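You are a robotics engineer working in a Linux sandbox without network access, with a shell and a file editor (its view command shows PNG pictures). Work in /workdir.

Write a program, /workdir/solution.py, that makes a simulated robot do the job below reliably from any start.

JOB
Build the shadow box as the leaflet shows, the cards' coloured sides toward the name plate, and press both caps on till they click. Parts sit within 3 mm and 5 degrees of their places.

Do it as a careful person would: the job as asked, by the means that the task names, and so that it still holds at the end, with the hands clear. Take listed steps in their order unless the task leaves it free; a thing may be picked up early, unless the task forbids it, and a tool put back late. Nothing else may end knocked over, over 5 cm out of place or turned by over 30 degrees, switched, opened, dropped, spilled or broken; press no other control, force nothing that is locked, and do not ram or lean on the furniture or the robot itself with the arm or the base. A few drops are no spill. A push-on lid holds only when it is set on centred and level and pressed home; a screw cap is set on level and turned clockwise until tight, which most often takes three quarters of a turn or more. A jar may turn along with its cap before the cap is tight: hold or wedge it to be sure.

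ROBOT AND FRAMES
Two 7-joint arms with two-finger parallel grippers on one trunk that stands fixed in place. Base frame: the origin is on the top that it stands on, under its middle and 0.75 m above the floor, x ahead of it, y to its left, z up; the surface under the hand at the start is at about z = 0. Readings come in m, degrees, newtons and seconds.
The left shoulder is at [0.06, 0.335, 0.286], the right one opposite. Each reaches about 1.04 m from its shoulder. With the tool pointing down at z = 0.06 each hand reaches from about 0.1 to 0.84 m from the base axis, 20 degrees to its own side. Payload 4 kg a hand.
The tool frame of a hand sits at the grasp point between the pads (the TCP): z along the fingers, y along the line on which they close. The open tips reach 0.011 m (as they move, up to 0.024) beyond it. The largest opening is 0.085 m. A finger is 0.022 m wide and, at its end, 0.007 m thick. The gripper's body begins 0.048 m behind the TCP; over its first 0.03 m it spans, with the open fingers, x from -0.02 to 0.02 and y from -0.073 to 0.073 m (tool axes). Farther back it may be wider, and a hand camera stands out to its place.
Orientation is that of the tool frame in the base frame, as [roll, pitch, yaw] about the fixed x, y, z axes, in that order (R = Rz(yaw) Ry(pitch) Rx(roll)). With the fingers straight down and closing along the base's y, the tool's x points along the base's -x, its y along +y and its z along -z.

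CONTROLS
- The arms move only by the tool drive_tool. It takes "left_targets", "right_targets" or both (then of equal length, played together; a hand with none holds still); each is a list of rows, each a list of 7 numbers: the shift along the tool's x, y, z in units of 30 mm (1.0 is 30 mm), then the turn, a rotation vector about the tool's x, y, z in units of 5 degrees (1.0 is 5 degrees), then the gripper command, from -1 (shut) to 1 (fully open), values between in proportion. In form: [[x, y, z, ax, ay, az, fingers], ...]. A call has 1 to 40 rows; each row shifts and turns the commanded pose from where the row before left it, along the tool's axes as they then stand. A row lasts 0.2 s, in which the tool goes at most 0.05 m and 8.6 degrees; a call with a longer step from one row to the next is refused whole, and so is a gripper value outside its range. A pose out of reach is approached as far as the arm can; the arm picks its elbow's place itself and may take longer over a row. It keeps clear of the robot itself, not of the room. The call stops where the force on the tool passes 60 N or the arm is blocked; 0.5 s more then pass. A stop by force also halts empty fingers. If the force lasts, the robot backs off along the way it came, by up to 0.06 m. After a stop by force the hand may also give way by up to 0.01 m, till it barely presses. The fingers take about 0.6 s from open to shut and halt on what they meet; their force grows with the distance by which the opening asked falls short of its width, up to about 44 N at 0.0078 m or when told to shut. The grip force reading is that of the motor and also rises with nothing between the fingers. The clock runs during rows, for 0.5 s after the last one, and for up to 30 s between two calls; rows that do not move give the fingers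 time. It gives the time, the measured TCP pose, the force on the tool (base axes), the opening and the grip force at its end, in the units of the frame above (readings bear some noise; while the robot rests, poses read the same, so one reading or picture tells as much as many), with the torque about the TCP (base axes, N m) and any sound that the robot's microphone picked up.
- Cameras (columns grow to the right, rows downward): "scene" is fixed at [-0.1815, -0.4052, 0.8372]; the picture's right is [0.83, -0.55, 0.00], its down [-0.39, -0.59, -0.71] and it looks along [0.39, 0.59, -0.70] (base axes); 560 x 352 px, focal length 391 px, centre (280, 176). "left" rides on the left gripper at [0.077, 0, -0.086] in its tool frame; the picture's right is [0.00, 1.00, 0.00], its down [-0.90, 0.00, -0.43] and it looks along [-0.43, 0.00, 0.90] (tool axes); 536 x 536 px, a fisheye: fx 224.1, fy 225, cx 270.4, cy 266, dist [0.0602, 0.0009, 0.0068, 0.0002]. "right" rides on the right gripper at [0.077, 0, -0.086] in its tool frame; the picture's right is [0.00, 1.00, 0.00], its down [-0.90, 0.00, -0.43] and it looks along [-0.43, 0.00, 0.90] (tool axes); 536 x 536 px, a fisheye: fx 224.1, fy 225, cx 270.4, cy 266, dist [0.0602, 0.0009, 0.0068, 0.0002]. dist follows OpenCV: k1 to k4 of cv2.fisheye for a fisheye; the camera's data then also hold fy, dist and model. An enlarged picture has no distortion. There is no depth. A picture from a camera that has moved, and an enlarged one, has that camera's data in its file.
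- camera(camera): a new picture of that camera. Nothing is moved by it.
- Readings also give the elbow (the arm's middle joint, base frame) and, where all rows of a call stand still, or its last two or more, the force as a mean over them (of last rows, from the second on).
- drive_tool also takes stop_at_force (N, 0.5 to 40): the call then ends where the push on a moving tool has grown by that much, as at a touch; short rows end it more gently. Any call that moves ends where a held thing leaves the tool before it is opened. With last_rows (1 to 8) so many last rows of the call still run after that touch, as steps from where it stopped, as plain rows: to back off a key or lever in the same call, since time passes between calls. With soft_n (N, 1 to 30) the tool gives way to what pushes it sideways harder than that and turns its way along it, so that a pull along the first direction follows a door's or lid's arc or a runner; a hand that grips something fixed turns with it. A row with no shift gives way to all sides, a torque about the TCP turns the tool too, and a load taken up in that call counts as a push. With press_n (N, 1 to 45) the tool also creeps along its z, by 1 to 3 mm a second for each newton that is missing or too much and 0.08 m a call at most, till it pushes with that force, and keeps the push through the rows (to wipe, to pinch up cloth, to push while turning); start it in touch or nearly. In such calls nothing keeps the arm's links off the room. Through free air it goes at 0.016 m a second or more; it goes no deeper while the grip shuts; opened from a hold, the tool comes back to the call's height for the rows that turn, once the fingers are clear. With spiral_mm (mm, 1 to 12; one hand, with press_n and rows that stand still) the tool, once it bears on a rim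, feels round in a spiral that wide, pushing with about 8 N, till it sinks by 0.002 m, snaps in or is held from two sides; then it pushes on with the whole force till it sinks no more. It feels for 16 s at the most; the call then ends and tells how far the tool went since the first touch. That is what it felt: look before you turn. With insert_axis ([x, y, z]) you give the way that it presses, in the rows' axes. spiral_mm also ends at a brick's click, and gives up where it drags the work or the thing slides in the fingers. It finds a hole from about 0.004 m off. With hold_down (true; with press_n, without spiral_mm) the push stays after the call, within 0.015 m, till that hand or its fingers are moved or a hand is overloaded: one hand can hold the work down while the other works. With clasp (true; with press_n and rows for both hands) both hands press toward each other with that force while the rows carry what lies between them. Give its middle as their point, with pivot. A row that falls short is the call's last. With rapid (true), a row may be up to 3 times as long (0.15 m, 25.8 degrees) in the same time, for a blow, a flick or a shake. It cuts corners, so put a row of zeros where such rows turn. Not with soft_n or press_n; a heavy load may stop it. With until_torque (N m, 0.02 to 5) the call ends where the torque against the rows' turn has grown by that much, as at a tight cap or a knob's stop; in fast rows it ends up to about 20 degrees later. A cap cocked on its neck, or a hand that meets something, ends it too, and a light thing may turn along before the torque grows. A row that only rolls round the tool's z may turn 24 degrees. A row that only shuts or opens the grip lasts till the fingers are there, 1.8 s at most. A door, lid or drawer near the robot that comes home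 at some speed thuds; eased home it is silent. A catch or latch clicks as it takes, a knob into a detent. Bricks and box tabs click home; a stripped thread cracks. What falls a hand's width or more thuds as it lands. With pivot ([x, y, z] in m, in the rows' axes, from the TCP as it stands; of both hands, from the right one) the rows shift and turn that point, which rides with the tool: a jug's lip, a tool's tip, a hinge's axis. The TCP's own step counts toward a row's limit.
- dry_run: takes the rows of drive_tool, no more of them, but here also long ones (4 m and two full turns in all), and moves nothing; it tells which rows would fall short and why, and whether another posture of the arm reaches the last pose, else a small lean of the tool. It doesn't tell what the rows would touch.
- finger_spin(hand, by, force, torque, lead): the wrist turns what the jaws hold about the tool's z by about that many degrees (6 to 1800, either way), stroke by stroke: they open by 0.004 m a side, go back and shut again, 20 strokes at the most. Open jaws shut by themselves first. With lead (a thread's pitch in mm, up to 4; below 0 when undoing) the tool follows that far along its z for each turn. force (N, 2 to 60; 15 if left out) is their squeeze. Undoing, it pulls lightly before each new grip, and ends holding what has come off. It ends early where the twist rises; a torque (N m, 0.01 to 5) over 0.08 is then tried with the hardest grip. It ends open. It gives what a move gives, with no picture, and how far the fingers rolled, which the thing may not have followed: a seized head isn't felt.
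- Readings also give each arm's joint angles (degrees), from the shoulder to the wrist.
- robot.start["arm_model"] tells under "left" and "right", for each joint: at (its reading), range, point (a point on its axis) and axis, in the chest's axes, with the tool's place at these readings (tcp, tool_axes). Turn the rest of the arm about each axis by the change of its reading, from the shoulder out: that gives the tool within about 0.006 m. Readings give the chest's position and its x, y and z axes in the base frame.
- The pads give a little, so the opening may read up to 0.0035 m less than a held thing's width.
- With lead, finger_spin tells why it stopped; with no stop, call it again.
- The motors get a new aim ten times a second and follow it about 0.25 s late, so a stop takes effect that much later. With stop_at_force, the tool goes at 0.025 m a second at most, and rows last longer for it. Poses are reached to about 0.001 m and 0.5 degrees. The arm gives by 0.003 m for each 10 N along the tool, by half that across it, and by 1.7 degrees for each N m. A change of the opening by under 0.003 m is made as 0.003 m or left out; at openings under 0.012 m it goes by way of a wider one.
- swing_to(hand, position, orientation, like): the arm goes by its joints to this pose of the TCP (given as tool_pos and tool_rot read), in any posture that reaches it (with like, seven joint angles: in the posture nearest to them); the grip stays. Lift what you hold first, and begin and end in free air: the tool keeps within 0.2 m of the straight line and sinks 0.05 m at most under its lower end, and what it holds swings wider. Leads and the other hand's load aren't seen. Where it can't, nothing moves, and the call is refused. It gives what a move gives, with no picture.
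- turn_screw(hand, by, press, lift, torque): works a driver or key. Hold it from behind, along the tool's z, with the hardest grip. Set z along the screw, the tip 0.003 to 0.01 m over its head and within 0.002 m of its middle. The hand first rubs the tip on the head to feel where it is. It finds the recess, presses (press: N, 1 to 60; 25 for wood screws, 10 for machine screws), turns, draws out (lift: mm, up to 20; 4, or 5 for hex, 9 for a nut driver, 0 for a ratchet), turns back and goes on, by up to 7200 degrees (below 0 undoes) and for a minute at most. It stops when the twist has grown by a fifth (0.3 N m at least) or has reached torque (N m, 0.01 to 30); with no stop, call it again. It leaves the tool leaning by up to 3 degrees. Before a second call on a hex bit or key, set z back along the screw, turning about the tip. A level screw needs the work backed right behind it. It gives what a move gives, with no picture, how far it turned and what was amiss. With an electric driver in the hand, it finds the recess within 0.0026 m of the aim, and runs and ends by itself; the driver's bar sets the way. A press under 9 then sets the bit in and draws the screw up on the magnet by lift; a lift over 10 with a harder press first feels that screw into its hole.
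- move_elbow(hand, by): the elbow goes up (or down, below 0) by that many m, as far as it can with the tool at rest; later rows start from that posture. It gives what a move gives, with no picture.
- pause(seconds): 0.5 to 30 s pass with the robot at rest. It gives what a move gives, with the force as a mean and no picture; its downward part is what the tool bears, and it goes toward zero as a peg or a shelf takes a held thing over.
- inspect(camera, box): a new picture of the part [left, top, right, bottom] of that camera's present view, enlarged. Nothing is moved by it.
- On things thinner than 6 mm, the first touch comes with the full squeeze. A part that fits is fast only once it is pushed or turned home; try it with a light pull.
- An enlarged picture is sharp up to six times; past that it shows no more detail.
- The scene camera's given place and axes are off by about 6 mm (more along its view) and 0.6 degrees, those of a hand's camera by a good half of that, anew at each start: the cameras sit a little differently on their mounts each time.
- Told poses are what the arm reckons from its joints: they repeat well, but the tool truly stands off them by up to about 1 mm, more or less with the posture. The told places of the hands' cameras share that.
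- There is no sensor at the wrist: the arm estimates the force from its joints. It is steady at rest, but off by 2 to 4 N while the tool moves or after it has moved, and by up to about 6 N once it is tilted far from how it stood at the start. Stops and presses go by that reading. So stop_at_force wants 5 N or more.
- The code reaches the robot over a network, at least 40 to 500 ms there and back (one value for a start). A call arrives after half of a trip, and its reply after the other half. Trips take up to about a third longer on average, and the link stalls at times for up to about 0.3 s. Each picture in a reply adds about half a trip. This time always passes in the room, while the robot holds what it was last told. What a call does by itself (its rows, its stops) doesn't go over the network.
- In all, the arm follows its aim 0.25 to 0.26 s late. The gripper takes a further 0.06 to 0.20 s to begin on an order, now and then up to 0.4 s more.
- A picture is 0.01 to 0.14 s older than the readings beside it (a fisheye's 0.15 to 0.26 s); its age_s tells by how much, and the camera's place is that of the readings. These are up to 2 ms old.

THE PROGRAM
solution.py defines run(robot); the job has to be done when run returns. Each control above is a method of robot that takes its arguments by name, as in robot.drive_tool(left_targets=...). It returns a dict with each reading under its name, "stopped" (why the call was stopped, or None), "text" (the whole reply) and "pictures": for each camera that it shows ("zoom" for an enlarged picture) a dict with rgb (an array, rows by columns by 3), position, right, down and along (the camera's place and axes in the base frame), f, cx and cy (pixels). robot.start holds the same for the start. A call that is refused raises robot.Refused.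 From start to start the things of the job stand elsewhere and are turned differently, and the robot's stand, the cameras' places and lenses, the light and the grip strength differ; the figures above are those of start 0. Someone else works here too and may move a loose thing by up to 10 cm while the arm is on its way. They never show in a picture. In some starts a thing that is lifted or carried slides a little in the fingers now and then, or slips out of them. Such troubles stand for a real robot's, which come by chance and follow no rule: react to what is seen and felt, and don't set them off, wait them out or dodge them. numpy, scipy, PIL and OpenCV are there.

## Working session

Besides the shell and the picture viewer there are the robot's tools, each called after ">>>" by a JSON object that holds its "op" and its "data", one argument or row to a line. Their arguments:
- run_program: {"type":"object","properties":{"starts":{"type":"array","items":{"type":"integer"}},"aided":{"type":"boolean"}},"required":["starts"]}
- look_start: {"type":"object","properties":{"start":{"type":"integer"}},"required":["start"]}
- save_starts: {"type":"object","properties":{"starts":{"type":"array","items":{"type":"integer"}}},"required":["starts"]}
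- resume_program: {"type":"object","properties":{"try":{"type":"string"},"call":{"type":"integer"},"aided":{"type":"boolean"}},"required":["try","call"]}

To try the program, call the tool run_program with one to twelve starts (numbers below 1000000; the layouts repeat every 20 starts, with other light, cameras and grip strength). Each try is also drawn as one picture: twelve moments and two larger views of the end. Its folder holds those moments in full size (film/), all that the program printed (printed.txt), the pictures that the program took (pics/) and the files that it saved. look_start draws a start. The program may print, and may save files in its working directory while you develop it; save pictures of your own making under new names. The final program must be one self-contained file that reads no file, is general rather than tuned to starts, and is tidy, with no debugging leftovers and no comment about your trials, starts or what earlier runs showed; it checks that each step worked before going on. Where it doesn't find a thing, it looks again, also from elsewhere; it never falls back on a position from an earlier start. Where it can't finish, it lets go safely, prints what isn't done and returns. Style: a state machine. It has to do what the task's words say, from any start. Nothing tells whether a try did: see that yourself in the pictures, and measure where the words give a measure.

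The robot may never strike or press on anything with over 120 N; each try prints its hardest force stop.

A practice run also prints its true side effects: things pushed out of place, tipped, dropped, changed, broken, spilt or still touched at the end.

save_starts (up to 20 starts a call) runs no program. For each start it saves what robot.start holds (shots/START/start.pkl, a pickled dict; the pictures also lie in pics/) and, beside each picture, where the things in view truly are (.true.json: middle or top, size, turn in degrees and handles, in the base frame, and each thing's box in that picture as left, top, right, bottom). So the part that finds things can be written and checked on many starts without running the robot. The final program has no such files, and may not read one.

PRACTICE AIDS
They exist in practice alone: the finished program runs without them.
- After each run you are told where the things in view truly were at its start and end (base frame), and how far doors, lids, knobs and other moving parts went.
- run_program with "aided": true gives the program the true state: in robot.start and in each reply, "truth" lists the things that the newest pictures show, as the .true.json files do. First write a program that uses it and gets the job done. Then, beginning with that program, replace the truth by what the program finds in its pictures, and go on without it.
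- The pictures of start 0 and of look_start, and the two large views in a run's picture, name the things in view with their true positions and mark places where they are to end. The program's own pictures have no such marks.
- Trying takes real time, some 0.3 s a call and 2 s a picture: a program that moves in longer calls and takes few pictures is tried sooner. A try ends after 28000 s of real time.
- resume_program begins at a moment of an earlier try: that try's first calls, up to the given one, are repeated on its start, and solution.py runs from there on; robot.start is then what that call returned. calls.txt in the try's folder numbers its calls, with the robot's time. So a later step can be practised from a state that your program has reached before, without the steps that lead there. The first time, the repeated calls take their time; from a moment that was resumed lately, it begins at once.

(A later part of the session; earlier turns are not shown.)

```bash
cd /workdir; cat src/60_job.py
```

```text
# ------------------------------------------------------------------ the job

TABLE = (0.05, 0.6, -0.6, 0.65)
PATIENCE = 8
LOOKOUTS = [(0.3, -0.27), (0.27, 0.0), (0.32, 0.3), (0.3, -0.45), (0.3, 0.5)]


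class Job:
    """The state machine. Each state is a method that gives the next state, or raises Trouble."""

    def __init__(self, robot):
        self.robot, self.room, readings = robot, Room(), dict(robot.start)
        self.hands = left, right = [Hand(robot, side, readings, self.room) for side in ("left", "right")]
        left.other, right.other = right, left
        self.cards, self.roof = [Card(name) for name in CARD_NAMES], Roof()
        self.caps = first, second = Cap("first cap"), Cap("second cap")
        first.twin, second.twin = second, first
        self.frame = self.stand = self.plan = None
        self.stand_places = {}
        self.at_seat = False

    @property
    def open_parts(self):
        return [part for part in (*self.cards, self.roof, *self.caps) if not part.fitted]

    @property
    def part(self):
        return self.open_parts[0]

    @property
    def target(self):
        return self.frame @ self.plan.seat

    @property
    def holding(self):
        return self.part.held is not None and self.plan.hand.gap > self.part.width / 2

    def run(self):
        """Passes from state to state. A refused call and a fit that breaks down count as failed steps, too."""
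        state = self.next_part
        while state is not None:
            try:
                step(state)
                state = state()
            except (Trouble, self.robot.Refused, ValueError) as trouble:
                note(traceback.format_exc())
                state = self.setback(trouble, self.draw_back if self.holding else self.look_again)
        self.wind_up()

    def setback(self, reason, remedy):
        """Gives the state that mends a failed step, or None once the part has failed too often."""
        print(f"{self.part.name}: {reason}")
        self.part.troubles += 1
        return remedy if self.part.troubles <= PATIENCE else None

    def next_part(self):
        if not self.open_parts:
            return None
        if self.frame is None:
            return self.find_frame
        if not all(hand.calibrated for hand in self.hands):
            return self.calibrate
        if self.part.pose is None:
            return {Card: self.find_cards, Roof: self.find_roof, Cap: self.find_caps}[type(self.part)]
        return self.reach

    # Finding things

    def watch(self, spot, distance, sight=-Z, spread=25 * DEG):
        """Brings a hand to where its camera sees a spot, that of the spot's side if it can. Gives the hand, or None."""
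        for hand in self.hands[::1 if spot[1] > 0.15 else -1]:
            hand.other.park()
            with contextlib.suppress(Trouble):
                hand.visit(hand.vantages(spot, distance, sight, spread))
                return hand
        return None

    def overviews(self, first):
        """Brings a hand to one lookout after another, beginning with the nearest to y = first. Yields the hand and the spot."""
        for x, y in sorted(LOOKOUTS, key=lambda spot: abs(spot[1] - first)):
            spot = np.array([x, y, 0.0])
            hand = self.watch(spot, 0.5)
            if hand is not None:
                yield hand, spot

    def find_frame(self):
        for hand, _ in self.overviews(0.0):
            for _, guess in search(hand.look(), FRAME_LAYERS, np.arange(0, 360, 4) * DEG, TABLE, count=3):
                seen = lock_frame(hand.look(apply(guess, FRAME_BOX * [1.15, 1.15, 1])), guess, (0, np.pi))
                if seen is not None:
                    self.frame = levelled(seen, 0)
                    return self.next_part
        raise Trouble("the frame is nowhere to be seen")

    def calibrate(self):
        """Looks at the frame from several sides, and finds from that how the camera sits on the hand."""
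        hand = min(self.hands, key=lambda hand: (hand.calibrated, hand.parked))
        hand.other.park()
        tools, sightings = [], []
        for sight in ((0, 0, -1), (0.3, 0, -1), (-0.15, 0.3, -1), (-0.15, -0.3, -1)):
            places = hand.vantages(self.frame[:3, 3] + WALL_TOP * Z, 0.27, np.array(sight), 15 * DEG)
            places.sort(key=lambda T: sum(apart(T, tool)[1] < 65 * DEG for tool in tools))
            with contextlib.suppress(Trouble):
                hand.visit(places)
                seen = lock_frame(hand.look(apply(self.frame, FRAME_BOX)), self.frame)
                if seen is not None:
                    tools.append(hand.tool)
                    sightings.append(inv(hand.tool @ hand.camera) @ seen)
                    hand.camera, self.frame = solve_mount(hand.told_camera, self.frame, tools, sightings)
        if len(tools) < 3:
            return self.setback(f"the {hand.side} camera doesn't see the frame well", self.find_frame)
        hand.calibrated = True
        return self.next_part

    def stand_guesses(self, cards):
        """Where the stand may be: first where it was seen last, then wherever a lookout shows its like."""
        if self.stand is not None:
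            yield self.stand
        places = [self.stand_places[card] for card in cards if card in self.stand_places]
        layers = stand_layers(places or np.arange(-3, 4) * STAND_PITCH)
        for hand, _ in self.overviews(0.3):
            hits = search(hand.look(), layers, np.arange(0, 360, 2) * DEG, TABLE, count=40)
            _, guess = max(hits, key=lambda hit: (apart(hit[1], self.frame)[0] > 0.16, hit[0]))
            view = hand.look(apply(raised(guess, STAND_TOP), STAND_BOX * 1.25))
            yaws = yaw_of(guess) + np.arange(-8, 9) * DEG
            yield raised(search(view, layers, yaws, around(guess, 0.2), cell=2 * MM)[0][1], STAND_TOP)

    def survey(self, stand):
        """Looks at the stand from two sides, and closely at each card on it. Gives what `read_card` tells of each."""
        views, readings = [], []
        for lean in (0.22, -0.22):
            hand = self.watch(stand[:3, 3], 0.28, lean * stand[:3, 1] - Z, 12 * DEG)
            if hand is None:
                return []
            views.append(hand.look(apply(stand, STAND_BOX)))
        fitted = [self.frame @ card.seats[0] for card in self.cards if card.fitted]
        for T in standing_cards(views, stand):
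            if any(apart(T, seat)[0] < SLOT_PITCH / 2 for seat in fitted):
                continue
            close = hand.look([T[:3, 3]])
            facings = [read_card([close] + views, T @ turn(Z, yaw), 3 * MM) for yaw in (0, np.pi)]
            readings.append({name: min((facing[name] for facing in facings), key=lambda pair: pair[0]) for name in CARD_NAMES})
            note("edge", untwist(inv(stand) @ T) * S6, np.array([m for m, _ in readings[-1].values()]))
        return readings

    def find_cards(self):
        """Finds the cards that are left on the stand: their places, their colours and the way they face."""
        cards = [card for card in self.cards if not card.fitted]
        for stand in self.stand_guesses(cards):
            readings = [[reading[card.colour] for card in cards] for reading in self.survey(stand)]
            misses = np.reshape([miss + 0.5 * (off_stand(T) > MM) for row in readings for miss, T in row], (-1, len(cards)))
            found = {cards[column]: readings[row][column][1]
                     for row, column in zip(*linear_sum_assignment(np.minimum(misses, 3))) if misses[row, column] < 3}
            if cards[0] in found:
                for card in cards:
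                    card.pose = found.get(card)
                self.stand, self.stand_places = stand, {card: (inv(stand) @ T)[1, 3] for card, T in found.items()}
                self.room.parts_end = max(stand[0, 3] + 0.15, self.frame[0, 3] + 0.1)
                return self.reach
        raise Trouble("it isn't on the stand")

    def seek_roof(self, rest, first):
        """The pose of the roof, which rests at about that height."""
        for hand, _ in self.overviews(first):
            for _, guess in search(hand.look(), roof_layers(rest), np.arange(0, 180, 4) * DEG, TABLE, count=3):
                guess = raised(guess, rest)
                seen = lock_roof(hand.look(apply(guess, ROOF_RIM * 1.3)), guess)
                if seen is not None:
                    return seen
        raise Trouble("the roof is nowhere to be seen")

    def find_roof(self):
        self.roof.pose = self.seek_roof(ROOF_REST, -0.3)
        return self.reach

    def find_roofed_frame(self):
        seen = levelled(self.seek_roof(WALL_TOP, self.frame[1, 3]), 0)
        self.frame = min((seen, seen @ turn(Z, np.pi)), key=lambda T: apart(T, self.frame)[1])
        return self.next_part

    def find_caps(self):
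        caps = [cap for cap in self.caps if not cap.fitted]
        for hand, middle in self.overviews(-0.3):
            view = hand.look(middle + box_corners((-0.22, -0.26, 0), (0.22, 0.26, 0)))
            spots = [T[:3, 3] for score, T in search(view, CAP_LAYERS, [0], TABLE, count=8, cell=1.5 * MM)
                     if score > 0.22 and not covered(view, self.frame, T[:3, 3])]
            board = lock_board(view, shift(*spots[0])) if spots else None
            found, yaw = [], 0.0 if board is None else yaw_of(board)
            for spot in spots[:4]:
                if len(found) < len(caps) and all(np.linalg.norm((T[:3, 3] - spot)[:2]) > 15 * MM for T in found):
                    hand = self.watch(spot, 0.3, spread=35 * DEG)
                    T = hand and lock_cap(hand.look(spot + 2.4 * CAP_BOX * [1, 1, 0.4]), spot, yaw)
                    found += [] if T is None else [T]
            note('caps', [untwist(T) * S6 for T in found])
            for cap, T in itertools.zip_longest(caps, sorted(found, key=tilt_of)):
                cap.pose, cap.clutter = T, np.zeros((0, 3)) if board is None else apply(board, board_outline(Z)[:, :3])
            if found:
                return self.reach
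        raise Trouble("it is nowhere to be seen")

    # Bringing a part to the frame

    def reach(self):
        """Brings a hand over the next part, in a posture from which it can carry the part all the way."""
        part = self.part
        self.room.frame, self.room.parts_end = self.frame, max(self.room.parts_end, part.pose[0, 3] + 0.04)
        for plan in make_plans(self.hands, part, self.frame):
            hand = plan.hand
            hand.other.park()
            hand.opening = part.opening
            with contextlib.suppress(Trouble):
                hand.travel(part.lift(part.approach + 0.02) @ part.pose @ plan.grip, plan.joints)
                if hand.in_reach(plan.route(self.frame)):
                    self.plan = plan
                    return self.pick
            note('refused')
            part.refused.add(plan.key)
        raise Trouble("no hand can carry it to its place")

    def pick(self):
        part, plan, hand = self.part, self.plan, self.plan.hand
        hand.set_opening(part.opening)
        planned, part.pose = part.pose, part.seen_near(hand, part.pose)
        if part.pose is None:
            raise Trouble("it isn't where it was")
        if apart(planned, part.pose)[0] > 6 * MM:
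            return self.setback("it lies a little off", self.reach)
        grasp = part.pose @ plan.grip
        part.refused.add(plan.key)
        hand.settle(part.lift(part.approach) @ grasp, [(0, 0, finger_reach(0))])
        if hand.move(part.lift(-part.approach) @ hand.aim, speed=0.02, stop_at_force=8):
            if apart(hand.tool, grasp)[0] > 3.5 * MM:
                raise Trouble("something is in the fingers' way")
            hand.go(part.lift(1.5 * MM) @ hand.aim)
        part.refused.remove(plan.key)
        held = inv(hand.tool) @ part.pose
        hand.set_opening(0)
        note('gap', hand.gap)
        if not part.width / 2 < hand.gap < part.width + 2 * MM:
            raise Trouble("the fingers missed it")
        part.grasped = part.held = held
        hand.go(part.lift(0.03) @ hand.aim, speed=0.06, rest=0)
        hand.go(plan.over(part.pose, part.up) @ inv(held), rest=0)
        return self.carry

    def carry(self):
        plan, hand = self.plan, self.plan.hand
        hand.go(*plan.way(hand.aim @ inv(plan.grip), plan.hover(self.frame) @ inv(self.part.held) @ inv(plan.grip)))
        return self.line_up

    def line_up(self):
        """Measures the frame and the part in the fingers afresh, and brings the part right over its seat."""
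        part, plan, hand = self.part, self.plan, self.plan.hand
        if not self.holding:
            raise Trouble("it has slipped out")
        frame = part.frame_seen(hand, self.frame, plan.seat)
        if frame is None:
            return self.setback("the frame isn't where it was", self.follow_frame)
        self.frame = frame
        held = part.seen_in(hand)
        if held is None:
            raise Trouble("it doesn't show in the fingers")
        part.held, self.at_seat = held, True
        hand.go(plan.over(self.target) @ inv(held), speed=0.1, rest=0)
        return {Card: self.insert_card, Roof: self.lay_roof, Cap: self.set_cap}[type(part)]

    # Fitting it

    def lower_to(self, height, speed, force=7):
        """Lowers the held part till it is that far above its seat, or till it touches. Gives how far short it stays."""
        hand = self.plan.hand

        def short():
            return (hand.tool @ self.part.held)[2, 3] - self.target[2, 3] - height

        hand.move(raised(hand.aim, -short()), speed=speed, stop_at_force=force)
        note('short', short() * 1e3)
        if not self.holding:
            raise Trouble("it has slipped out")
        return short()

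    def swung(self):
        """Whether the part has turned in the fingers, as it does when it catches on something."""
        before, now = self.part.held, self.part.seen_lowered(self.plan.hand)
        if now is not None and apart(before, now)[1] > 2.5 * DEG:
            self.part.held = now
        return now is None or self.part.held is now

    def insert_card(self):
        """Lowers the card into the mouth of its slot, then all the way. One that keeps catching is tried a little aside."""
        card, hand, mouth = self.part, self.plan.hand, WALL_TOP - FLOOR
        aside = shift(x=(0, 0, MM, -MM)[card.catches % 4])
        hand.settle(raised(self.target @ aside, mouth + 10 * MM) @ inv(card.held), apply(card.held, CARD_CORNERS[::2]))
        if self.lower_to(mouth - 14 * MM, 0.025) > 3 * MM or self.swung():
            card.catches += 1
            raise Trouble("it catches on the mouth of its slot")
        if all(self.lower_to(self.plan.let_go_height + 1.5 * MM, 0.1, force) > 12 * MM for force in (7, 12)):
            raise Trouble("it sticks in its slot")
        return self.let_go

    def lay_roof(self):
        roof, hand = self.part, self.plan.hand
        holes = [(x, 0, 0) for x in (-PIN_X, PIN_X)]
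        hand.settle(raised(self.target, PIN_TOP - WALL_TOP + 8 * MM) @ inv(roof.held), apply(roof.held, holes))
        if self.lower_to(1 * MM, 0.015) > 3 * MM or self.swung():
            raise Trouble("it catches on a pin")
        return self.let_go

    def set_cap(self):
        cap, hand = self.part, self.plan.hand
        hand.heard = hand.other.heard = ""
        hand.settle(raised(self.target, PIN_TOP - ROOF_TOP + 8 * MM) @ inv(cap.held), [cap.held[:3, 3]])
        tips = apply(inv(cap.held), [(x, 0, finger_reach(cap.width)) for x in (-11 * MM, 11 * MM)])
        height = max(2.5 * MM, 1.5 * MM - tips[:, 2].min())
        if self.lower_to(height, 0.01) > 2 * MM:
            hand.press(6, 1 * MM, spiral_mm=4, insert_axis=(-Z @ hand.aim[:3, :3]).tolist())
            if self.lower_to(height, 0.01) > 2 * MM:
                raise Trouble("it catches on its pin")
        return self.let_go

    def let_go(self):
        part, hand = self.part, self.plan.hand
        hand.set_opening(part.loose)
        part.held = None
        hand.go(raised(hand.aim, 0.05))
        hand.set_opening(part.opening)
        return self.check_seat

    def check_seat(self):
        """Looks whether the part sits in its place, from elsewhere if need be. One that sits awry is taken up again."""
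        part, self.at_seat = self.part, False
        seen = part.seen_placed(self.plan.hand, self.target)
        for distance in (0.2, 0.26):
            if seen is None:
                hand = self.watch(self.target[:3, 3], distance, spread=35 * DEG)
                seen = hand and part.seen_placed(hand, self.target)
        if seen is None:
            raise Trouble("it isn't in its place")
        if not part.sits(seen, self.target):
            part.pose, part.opening = seen, part.loose
            return self.setback("it sits awry", self.reach)
        if isinstance(part, Cap):
            return self.press_cap
        part.fitted = True
        return self.next_part

    def press_cap(self):
        """Presses the cap home with the shut fingertips, harder and harder till it clicks."""
        cap, crown, self.at_seat = self.part, apply(self.target, CAP_HEIGHT * Z), True
        choices = []
        for hand, heading, lean in itertools.product(self.hands, np.arange(12) * 30 * DEG, np.array([0, 10, -10]) * DEG):
            T = tips_at(crown, heading, lean)
            strain = hand.strain([raised(T, 0.05), T], hand.obstacles(False))[0]
            choices.append((strain + 3 * abs(lean) + hand.parked + 0.1 * apart(hand.aim, T)[1], hand, T))
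        _, hand, T = min(choices, key=lambda choice: choice[0])
        hand.other.park()
        hand.opening = 0.0
        hand.travel(raised(T, 0.03))
        seen = cap.seen_near(hand, self.target)
        if seen is None or not cap.sits(seen, self.target):
            raise Trouble("it isn't on its pin")
        T[:2, 3] += seen[:2, 3] - self.target[:2, 3]
        for force in (15, 25, 35):
            hand.settle(raised(T, 8 * MM), [(0, 0, finger_reach(0))])
            hand.move(raised(hand.aim, -10 * MM), speed=0.01, stop_at_force=6)
            hand.press(force, 12 * MM)
            note('press', force, hand.heard)
            if "snap" in hand.heard + hand.other.heard:
                hand.go(raised(T, 0.03))
                cap.twin.seats = [seat for seat in cap.twin.seats if seat[0, 3] * self.plan.seat[0, 3] < 0]
                cap.fitted, cap.pose, self.at_seat = True, None, False
                return self.next_part
        raise Trouble("it doesn't click")

    # Recovering and ending

    def lift_clear(self):
        hand = self.plan.hand
        lowest = apply(hand.aim @ self.part.held, self.part.corners)[:, 2].min()
        hand.go(raised(hand.aim, max(0.0, CARRY_HEIGHT - lowest)), speed=0.08)

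    def draw_back(self):
        """Lifts the held part clear, to try again. Every fourth time it is put back, to be taken afresh."""
        if self.part.troubles % 4 == 0:
            self.put_back()
            return self.look_again
        self.lift_clear()
        return self.carry

    def look_again(self):
        """With nothing in the fingers: takes the hands up and forgets where the part was."""
        part = self.part
        part.pose = part.held = None
        for hand in self.hands:
            if hand.opening < part.loose:
                hand.set_opening(part.loose)
            hand.rise()
        return self.check_seat if self.at_seat else self.next_part

    def follow_frame(self):
        """Finds the frame anew. A card leaves the camera its view; the roof or a cap is put back first."""
        if isinstance(self.part, Card):
            seen = lock_frame(self.plan.hand.look(), self.frame)
            self.frame = self.frame if seen is None else levelled(seen, 0)
            return self.carry
        self.put_back()
        return self.find_roofed_frame if self.roof.fitted else self.find_frame

    def put_back(self):
        part, plan, hand = self.part, self.plan, self.plan.hand
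        self.lift_clear()
        hand.go(*plan.way(hand.aim @ inv(plan.grip), plan.over(part.pose, part.up) @ inv(part.held) @ inv(plan.grip), back=True))
        hand.move(part.lift(MM) @ part.pose @ inv(part.held), speed=0.1, stop_at_force=7)
        hand.set_opening(part.opening)
        part.held, self.at_seat = None, False

    def wind_up(self):
        """Sets down what is still held, takes the hands clear and tells what is left undone."""
        if self.open_parts and self.holding:
            with contextlib.suppress(Trouble, self.robot.Refused):
                self.put_back()
        for hand in self.hands:
            with contextlib.suppress(self.robot.Refused):
                if self.open_parts:
                    hand.set_opening(max(hand.opening, self.part.opening))
                hand.rise()
        if self.open_parts:
            print("Not fitted:", ", ".join(part.name for part in self.open_parts))
        else:
            print("The shadow box is built, and both caps have clicked.")


def run(robot):
    Job(robot).run()
```

```bash
cd /workdir; cat src/50_arm.py src/55_hand.py src/58_plan.py
```

```text
# ------------------------------------------------------------------ the arms

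class Kinematics:
    """The arm as a ball joint, an elbow and a ball joint: good enough to choose postures and grips."""

    SWIVELS = np.radians(np.arange(-75, 76, 15))

    def __init__(self, model, chest):
        back, points, axes = np.eye(4), [], []
        for angle, point, axis in zip(np.radians(model["at"]), model["point"], model["axis"]):
            point, axis = apply(back, point), back[:3, :3] @ axis
            points.append(point)
            axes.append(axis)
            back = shift(*point) @ turn(unit(axis), -angle) @ shift(*-point) @ back
        tool = back @ pose(np.transpose(model["tool_axes"]), model["tcp"])
        self.signs = np.array([np.sign(axis[1 if i % 2 else 2]) for i, axis in enumerate(axes)])
        self.upright = tool[:3, :3]
        self.shoulder = chest + [points[0][0], points[0][1], points[1][2]]
        self.upper, self.fore, self.hand = np.diff([points[1][2], points[3][2], points[5][2], tool[2, 3]])
        self.limits = np.radians(model["range"])

    def wrist(self, T):
        return T[:3, 3] - self.hand * T[:3, 2]

    def postures(self, T):
        """Joint angles and elbow places that reach T with the elbow up, one for each swivel."""
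        line = self.wrist(T) - self.shoulder
        span = np.linalg.norm(line)
        if not abs(self.upper - self.fore) < span < self.upper + self.fore:
            return np.zeros((0, 7)), np.zeros((0, 3))
        line = line / span
        along = (self.upper ** 2 - self.fore ** 2 + span ** 2) / (2 * span)
        up = unit(Z - line * line[2])
        out = np.outer(np.cos(self.SWIVELS), up) + np.outer(np.sin(self.SWIVELS), np.cross(line, up))
        upper = along * line + np.sqrt(self.upper ** 2 - along ** 2) * out
        fore = unit(line * span - upper)
        hinge = unit(np.cross(upper, fore))
        shoulder = np.stack([np.cross(hinge, unit(upper)), hinge, unit(upper)], -1)
        forearm = np.stack([np.cross(hinge, fore), hinge, fore], -1)
        bend = np.arccos(np.sum(unit(upper) * fore, -1))
        first = self.euler(shoulder, lambda a: np.abs(a[:, 2]))
        last = self.euler(forearm.transpose(0, 2, 1) @ T[:3, :3] @ self.upright.T, lambda a: np.abs(a[:, 0]))
        return np.column_stack([first, bend, last]) * self.signs, self.shoulder + upper

    @staticmethod
    def euler(R, strain):
        """Of the two z-y-z angle sets of each rotation, the one of less strain."""
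        a = np.column_stack([np.arctan2(R[:, 1, 2], R[:, 0, 2]), np.arccos(np.clip(R[:, 2, 2], -1, 1)),
                             np.arctan2(R[:, 2, 1], -R[:, 2, 0])])
        b = wrap(a * [1, -1, 1] + [np.pi, 0, np.pi])
        return np.where((strain(a) <= strain(b))[:, None], a, b)

    def base_balls(self):
        return np.array([[*self.shoulder[:2], z, 0.05] for z in np.linspace(0.03, self.shoulder[2] + 0.03, 7)])

    def arm_balls(self, T, elbows):
        """Balls (x, y, z, radius) that cover the arm from the upper arm on, one set for each elbow place."""
        elbows, wrist = elbows[:, None], self.wrist(T)
        centres = np.concatenate([self.shoulder + (elbows - self.shoulder) * np.linspace(0.2, 1, 6)[:, None],
                                  elbows + (wrist - elbows) * np.linspace(0.2, 1, 5)[:, None]], 1)
        return np.concatenate([centres, np.full(centres.shape[:2] + (1,), 0.048)], -1)


# Balls (x, y, z, radius) that cover the wrist, the gripper, the camera and, last, the fingers.
CAMERA_PLACE = (0.077, 0, -0.086)
HAND_BALLS = np.array([[0, 0, -0.25, 0.045], [0, 0, -0.19, 0.045], [0, 0, -0.13, 0.045], [0.05, 0, -0.16, 0.04],
                       [0, 0.035, -0.075, 0.035], [0, -0.035, -0.075, 0.035], [*CAMERA_PLACE, 0.025], [0, 0, -0.02, 0.022]])
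MAST_BALLS = np.array([[0, 0, z, 0.06 if z < 0.15 else 0.035] for z in np.arange(0.03, 0.9, 0.05)])


def hand_balls(T, load=()):
    """Balls that cover the hand, and the points (in the tool's axes) of what it carries, which need less room."""
    balls = np.vstack([HAND_BALLS] + [[*point, -0.01] for point in load])
    return np.c_[apply(T, balls[:, :3]), balls[:, 3]]


def clearance(balls, others):
    """The least distance between the surfaces of two sets of balls."""
    distance = np.linalg.norm(balls[..., :, None, :3] - others[:, :3], axis=-1)
    return (distance - balls[..., :, None, 3] - others[:, 3]).min((-1, -2))


class Trouble(Exception):
    """A step didn't work; the state machine decides what to try next."""


class Hand:
    """One arm with its gripper and its camera."""

    FULL_OPENING = 0.085
    HIGH = 0.34

    def __init__(self, robot, side, readings, room):
        self.robot, self.side, self.readings, self.room = robot, side, readings, room
        self.kinematics = Kinematics(robot.start["arm_model"][side], np.array(robot.start["chest position"]))
        self.lens = View(robot.start["pictures"][side])
        self.camera = self.told_camera = inv(self.tool) @ self.lens.pose
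        self.calibrated = False
        self.aim = self.tool
        self.opening = self.FULL_OPENING
        self.other = None
        self.heard = ""

    # Readings

    def reading(self, name):
        return np.array(self.readings[f"{self.side}_{name}"])

    @property
    def tool(self):
        rotation = Rotation.from_euler("xyz", self.reading("tool_rot"), degrees=True).as_matrix()
        return pose(rotation, self.reading("tool_pos"))

    @property
    def eye(self):
        return apply(self.tool, self.camera[:3, 3])

    @property
    def gap(self):
        return float(self.reading("finger_gap"))

    # Planning

    def obstacles(self, other_too):
        """What this arm has to keep clear of: the mast, the other arm's base and, if asked, the rest of that arm."""
        other = self.other
        balls = [MAST_BALLS, other.kinematics.base_balls()]
        if other_too:
            balls += [hand_balls(other.tool), other.kinematics.arm_balls(other.tool, other.reading("elbow")[None])[0]]
        return np.vstack(balls)

    def strains(self, T, obstacles, load):
        """The postures that reach T and how awkward each one is (infinite where it won't do)."""
        arm = self.kinematics
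        joints, elbows = arm.postures(T)
        balls = hand_balls(T, load)
        if len(joints) == 0 or not self.room.allows(balls):
            return np.zeros((len(arm.SWIVELS), 7)), np.full(len(arm.SWIVELS), np.inf)
        spare = np.minimum(joints - arm.limits[:, 0], arm.limits[:, 1] - joints) / DEG
        spare[:, 3] = np.minimum(4 + 2 * spare[:, 3], joints[:, 3] / DEG - 20)
        room = np.minimum(clearance(arm.arm_balls(T, elbows), obstacles),
                          clearance(balls, np.vstack([obstacles, arm.base_balls()])))
        strain = arm.SWIVELS ** 2 + np.sum(ramp(spare, 25, 0) ** 2, 1) + ramp(room, 0.06, 0.015) ** 2
        return joints, np.where((spare.min(1) > 4) & (room > 0.022), strain, np.inf)

    def strain(self, poses, obstacles, load=()):
        """How awkward it is to pass through the poses with little swinging of the elbow, and the joints to begin with.

        The load is taken up at the first pose.
        """
        swivels = self.kinematics.SWIVELS
        first, total = self.strains(poses[0], obstacles, ())
        last = first
        for T in poses[1:]:
            if np.isinf(total).all():
                break
            joints, strain = self.strains(T, obstacles, load)
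            steps = total + 8 * np.subtract.outer(swivels, swivels) ** 2
            steps[np.abs(np.subtract.outer(joints[:, 6], last[:, 6])) > np.pi / 2] = np.inf
            first, last, total = first[steps.argmin(1)], joints, np.maximum(steps.min(1), strain)
        return total.min(), first[total.argmin()] if np.isfinite(total.min()) else None

    def in_reach(self, poses):
        rows = [self.row(a, b) for a, b in zip([self.aim] + list(poses), poses)]
        return "short" not in self.robot.dry_run(**{self.side + "_targets": rows})["text"]

    def gate(self, T):
        """A high pose near T, well within reach, at which a swing may begin or end."""
        T = at_height(T, max(T[2, 3], self.HIGH))
        x, y, z = self.kinematics.wrist(T) - self.kinematics.shoulder
        out = np.hypot(x, y)
        wanted = np.clip(out, 0.2, np.sqrt(max(0.66 ** 2 - z ** 2, 0.05)))
        return shift(x * (wanted / out - 1), y * (wanted / out - 1)) @ T

    def vantages(self, target, distance, sight=-Z, spread=25 * DEG, other_too=True):
        """Tool poses from which the camera sees `target` from about that far along about `sight`, the best first."""
        obstacles, line = self.obstacles(other_too), np.array([-np.sin(12 * DEG), 0, np.cos(12 * DEG)])
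        found = []
        for heading in np.arange(0, 360, 20) * DEG:
            for pitch in np.arange(-60, 61, 12) * DEG:
                T = turn(Z, heading) @ turn(Y, pitch) @ FINGERS_DOWN
                off = np.arccos(np.clip(T[:3, :3] @ line @ unit(sight), -1, 1))
                if off <= spread:
                    T[:3, 3] = target - T[:3, :3] @ (self.camera[:3, 3] + distance * line)
                    strain = self.strain([T], obstacles)[0] if T[2, 3] > self.room.PARTS_TOP + 0.03 else np.inf
                    if np.isfinite(strain):
                        found.append((strain + 3 * off ** 2 + 0.3 * pitch ** 2 + 0.15 * apart(self.aim, T)[1], len(found), T))
        return [T for _, _, T in sorted(found)]

    # Moving

    def row(self, start, goal):
        v = untwist(inv(start) @ goal)
        return [float(n) for n in (*v[:3] / 0.03, *v[3:] / (5 * DEG), 2 * self.opening / self.FULL_OPENING - 1)]

    def drive(self, poses, **options):
        """Plays one row for each pose. Gives the reason of a stop, or None."""
        for first in range(0, len(poses), 40):
            part = poses[first:first + 40]
            rows = [self.row(a, b) for a, b in zip([self.aim] + part, part)]
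            reply = self.robot.drive_tool(**{self.side + "_targets": rows}, **options)
            self.readings.update(reply)
            self.heard += str(reply.get("heard", ""))
            self.aim = part[-1]
            distance, angle = apart(self.aim, self.tool)
            if reply["stopped"] or distance > 15 * MM or angle > 4 * DEG:
                self.aim = self.tool
                return reply["stopped"] or "fell short"
        return None

    def move(self, *goals, speed=0.2, rest=1, **options):
        """Goes through the poses in straight lines. Gives the reason of a stop, or None."""
        poses = []
        for start, goal in zip((self.aim,) + goals, goals):
            poses += between(start, goal, 0.2 * speed, 8 * DEG)
        return self.drive(poses + [goals[-1]] * rest, **options)

    def go(self, *goals, **options):
        stop = self.move(*goals, **options)
        if stop:
            raise Trouble(f"the {self.side} hand was stopped: {stop}")

    def settle(self, goal, points):
        """Goes to a pose and corrects it till the points (in the tool's axes) read as being in their places."""
        for _ in range(4):
            self.go(goal @ inv(self.tool) @ self.aim, speed=0.08)
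            if np.abs(apply(goal, points) - apply(self.tool, points))[:, :2].max() < 0.5 * MM:
                break

    def set_opening(self, opening):
        self.opening = opening
        self.drive([self.aim] * 4)

    def press(self, force, lift, **options):
        """Pushes down till that force is reached, takes the push off again and lifts the hand."""
        self.drive([self.aim] * 10, press_n=force, **options)
        note('pressed', self.readings['text'][:300] if options else '', untwist(inv(self.aim) @ self.tool) * S6)
        self.aim = self.tool
        self.move(raised(self.aim, lift + 0.55 * MM * force), speed=0.06)
        note('relieved', untwist(inv(self.aim) @ self.tool) * S6, self.reading('contact_force'))
        self.aim = self.tool

    def rise(self):
        """Takes the hand up, clear of everything on the table."""
        if self.aim[2, 3] < self.HIGH - 0.01:
            self.move(at_height(self.aim, max(self.aim[2, 3], self.room.PARTS_TOP + 0.04)), self.gate(self.aim), rest=0)

    def travel(self, goal, like=None):
        """Takes the empty hand to a pose in free air, with the arm in an easy posture."""
        obstacles = self.obstacles(True)
        if like is None and apart(self.aim, goal)[0] < 0.2 and min(self.aim[2, 3], goal[2, 3]) > self.room.PARTS_TOP + 0.03:
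            way = between(self.aim, goal, 0.05, 30 * DEG)
            if self.strain([self.aim] + way, obstacles)[0] < 1 and self.in_reach(way):
                return self.go(goal)
        self.rise()
        gate = self.gate(goal)
        way = [at_height(goal, max(goal[2, 3], self.room.PARTS_TOP + 0.04)), goal]
        joints = self.strain([gate] + way, obstacles)[1]
        joints = like if joints is None else joints
        if joints is None:
            raise Trouble(f"the {self.side} hand has no way to its goal")
        angles = Rotation.from_matrix(gate[:3, :3]).as_euler("xyz", degrees=True)
        try:
            reply = self.robot.swing_to(hand=self.side, position=gate[:3, 3].tolist(), orientation=angles.tolist(),
                                        like=np.degrees(joints).tolist())
        except self.robot.Refused as refusal:
            raise Trouble(f"the {self.side} arm can't swing there: {refusal}")
        self.readings.update(reply)
        self.aim = gate if apart(gate, self.tool)[0] < 3 * MM else self.tool
        if apart(self.aim, goal)[0] > MM:
            if not self.in_reach(way):
                raise Trouble(f"the {self.side} hand can't reach its goal")
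            self.go(*way)

    def visit(self, poses):
        """Travels to the first of the poses that the arm can get to."""
        for goal in poses[:4]:
            try:
                return self.travel(goal)
            except Trouble:
                continue
        raise Trouble(f"the {self.side} hand finds no place to look from")

    @property
    def parking_place(self):
        x, y, _ = self.kinematics.shoulder
        return np.array([x + 0.2, 2 * y, self.HIGH + 0.02])

    @property
    def parked(self):
        return np.linalg.norm(self.aim[:3, 3] - self.parking_place) < 0.02

    def park(self):
        """Takes the hand out to its own side, away from the other arm's work."""
        if not self.parked:
            places = [flat(*self.parking_place, yaw) @ FINGERS_DOWN for yaw in np.arange(4) * np.pi / 2]
            obstacles = self.obstacles(False)
            self.visit(sorted(places, key=lambda T: self.strain([T], obstacles)[0] + 0.1 * apart(self.aim, T)[1]))

    # Looking

    def look(self, points=None):
        """A new picture, taken once the arm is at rest: the whole view, or an enlarged one that holds the points."""
        self.readings.update(self.robot.pause(seconds=0.5))
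        if points is None:
            picture = self.robot.camera(camera=self.side)["pictures"][self.side]
        else:
            picture = self.robot.inspect(camera=self.side, box=self.box_around(points))["pictures"]["zoom"]
        return View(picture, self.tool @ self.camera, self.tool, self.gap)

    def box_around(self, points):
        """The box in the fisheye picture whose enlargement just holds the points."""
        local = apply(inv(self.tool @ self.camera), points)
        plane = np.clip(local[:, :2] / np.maximum(local[:, 2:], 1e-3), -1.6, 1.6)
        middle, half = (plane.min(0) + plane.max(0)) / 2, max(np.ptp(plane, axis=0).max() / 2, 0.2)
        wanted = np.r_[middle - half, middle + half]
        window = wanted.copy()
        for _ in range(12):
            box = np.clip(self.lens.pixels(np.c_[window.reshape(2, 2), [1, 1]]).ravel(), 0, self.lens.size[0])
            rays = self.lens.directions([(u, v) for u in np.linspace(box[0], box[2], 5) for v in np.linspace(box[1], box[3], 5)])
            shown = rays[:, :2] / np.maximum(rays[:, 2:], 0.2)
            window += 0.4 * (wanted - np.r_[shown.min(0), shown.max(0)])
        return [int(round(n)) for n in box]


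class Room:
    """The space that the hands may use. They keep off the frame, and high where the leaflet's easel rises beyond the parts."""

    PARTS_TOP = 0.145
    EASEL_TOP = 0.27

    def __init__(self):
        self.parts_end = 0.42
        self.frame = None

    def allows(self, balls):
        if self.frame is not None:
            body = balls[:len(HAND_BALLS) - 1]
            outside = np.maximum(np.abs(apply(inv(self.frame), body[:, :3])) - (WALL_OUT, WALL_END, ROOF_TOP), 0)
            if np.any(np.linalg.norm(outside, axis=1) < body[:, 3] + 2 * MM):
                return False
        beyond = balls[:, 0] + 0.8 * np.abs(balls[:, 3]) - self.parts_end
        floor = np.clip(1.45 * beyond, 0, self.EASEL_TOP)
        return bool(np.all((balls[:, 2] - balls[:, 3] > floor) & (beyond < 0.3)))


# ------------------------------------------------------------------ planning a carry

CARRY_HEIGHT = 0.162


def tips_at(point, heading=0.0, lean=0.0, opening=0.0):
    """The tool's pose that puts the fingertips at a point. The camera stands out toward `heading`; `lean` tips it down."""
    return shift(*point) @ turn(Z, heading) @ turn(Y, lean) @ FINGERS_DOWN @ shift(z=-finger_reach(opening))


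class Plan:
    """Which hand takes a part, how it holds it (the tool's pose in the part's axes) and how it carries it.

    `seat` is the part's pose in the frame's axes at the end; it is let go `let_go_height` above that.
    """

    def __init__(self, hand, part, grip, seat, let_go_height, spin, detour, stand_off):
        self.hand, self.part, self.grip, self.seat, self.let_go_height = hand, part, grip, seat, let_go_height
        self.spin, self.detour, self.stand_off = spin, detour, stand_off
        self.key = hand.side, grip.tobytes(), let_go_height
        self.joints = None

    def over(self, T, up=Z):
        """The part's pose when it is lifted from T till it passes over everything."""
        return shift(*up / up[2] * (CARRY_HEIGHT - apply(T, self.part.corners)[:, 2].min())) @ T

    def hover(self, frame):
        """The part's pose short of its seat, at which the camera sees both it and the frame."""
        target = self.over(frame @ self.seat)
        stand_off = self.stand_off * (1, 0.85, 0.7)[self.part.troubles % 3]
        return shift(*-stand_off * unit((target @ self.grip)[:3, 0] * [1, 1, 0])) @ target

    def way(self, start, goal, back=False):
        """The tool's poses that carry the part from one pose to another, turning it the planned way round."""
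        half = -self.spin / 2 if back else self.spin / 2
        spin = half + wrap(yaw_of(goal) - yaw_of(start) - half)
        start, goal = start @ self.grip, goal @ self.grip
        rest = untwist(inv(turn(Z, spin) @ start) @ goal)[3:]
        distance = apart(start, goal)[0]
        count = int(max(3, (abs(spin) + np.linalg.norm(rest)) / (25 * DEG), distance / 0.07))
        poses = []
        for share in np.linspace(0, 1, count + 1)[1:]:
            T = turn(Z, share * spin) @ start @ turn(rest, share)
            bulge = min(self.detour, distance) * np.sin(np.pi * share)
            T[:3, 3] = (1 - share) * start[:3, 3] + share * goal[:3, 3] + bulge * X
            poses.append(T)
        return poses

    def route(self, frame):
        """All of the tool's poses from the grasp to the release."""
        source, lifted, target = self.part.pose, self.over(self.part.pose, self.part.up), frame @ self.seat
        return ([source @ self.grip, lifted @ self.grip] + self.way(lifted, self.hover(frame)) +
                [self.over(target) @ self.grip, raised(target, self.let_go_height) @ self.grip])


def draft_plans(hand, part, frame):
    """The plans whose two ends the hand reaches, each with the strain there and what it costs besides."""
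    obstacles = hand.obstacles(False)
    for cost, grip in part.grips():
        at_source = hand.strain([part.pose @ grip], obstacles)[0]
        for seat, height in itertools.product(part.seats, part.let_go_heights(grip)) if np.isfinite(at_source) else ():
            at_ends = max(at_source, hand.strain([raised(frame @ seat, height) @ grip], obstacles)[0])
            short = wrap(yaw_of(frame @ seat) - yaw_of(part.pose))
            spins = (short, short - np.copysign(2 * np.pi, short)) if np.isfinite(at_ends) else ()
            for spin, detour, stand_off in itertools.product(spins, (0, 0.08), part.stand_offs):
                extra = 30 * height + 0.03 * abs(spin) + detour + 20 * (part.stand_offs[0] - stand_off) + 0.15 * hand.parked
                yield at_ends, cost + extra, Plan(hand, part, grip, seat, height, spin, detour, stand_off)


def make_plans(hands, part, frame, count=6):
    """The easiest ways to bring a part to a seat, the best first, leaving out those that the arm has refused."""
    drafts, found = [draft for hand in hands for draft in draft_plans(hand, part, frame)], {}
    for at_ends, cost, plan in sorted(drafts, key=lambda draft: draft[0] + draft[1]):
        if sum(total <= at_ends + cost for total, _ in found.values()) >= count:
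            break
        to_beat = found.get(plan.key, (np.inf,))[0]
        if at_ends + cost < to_beat and plan.key not in part.refused:
            load = apply(inv(plan.grip), part.corners)
            strain, plan.joints = plan.hand.strain(plan.route(frame), plan.hand.obstacles(False), load)
            if strain + cost < to_beat:
                found[plan.key] = strain + cost, plan
    return [plan for _, plan in sorted(found.values(), key=lambda entry: entry[0])[:count]]
```

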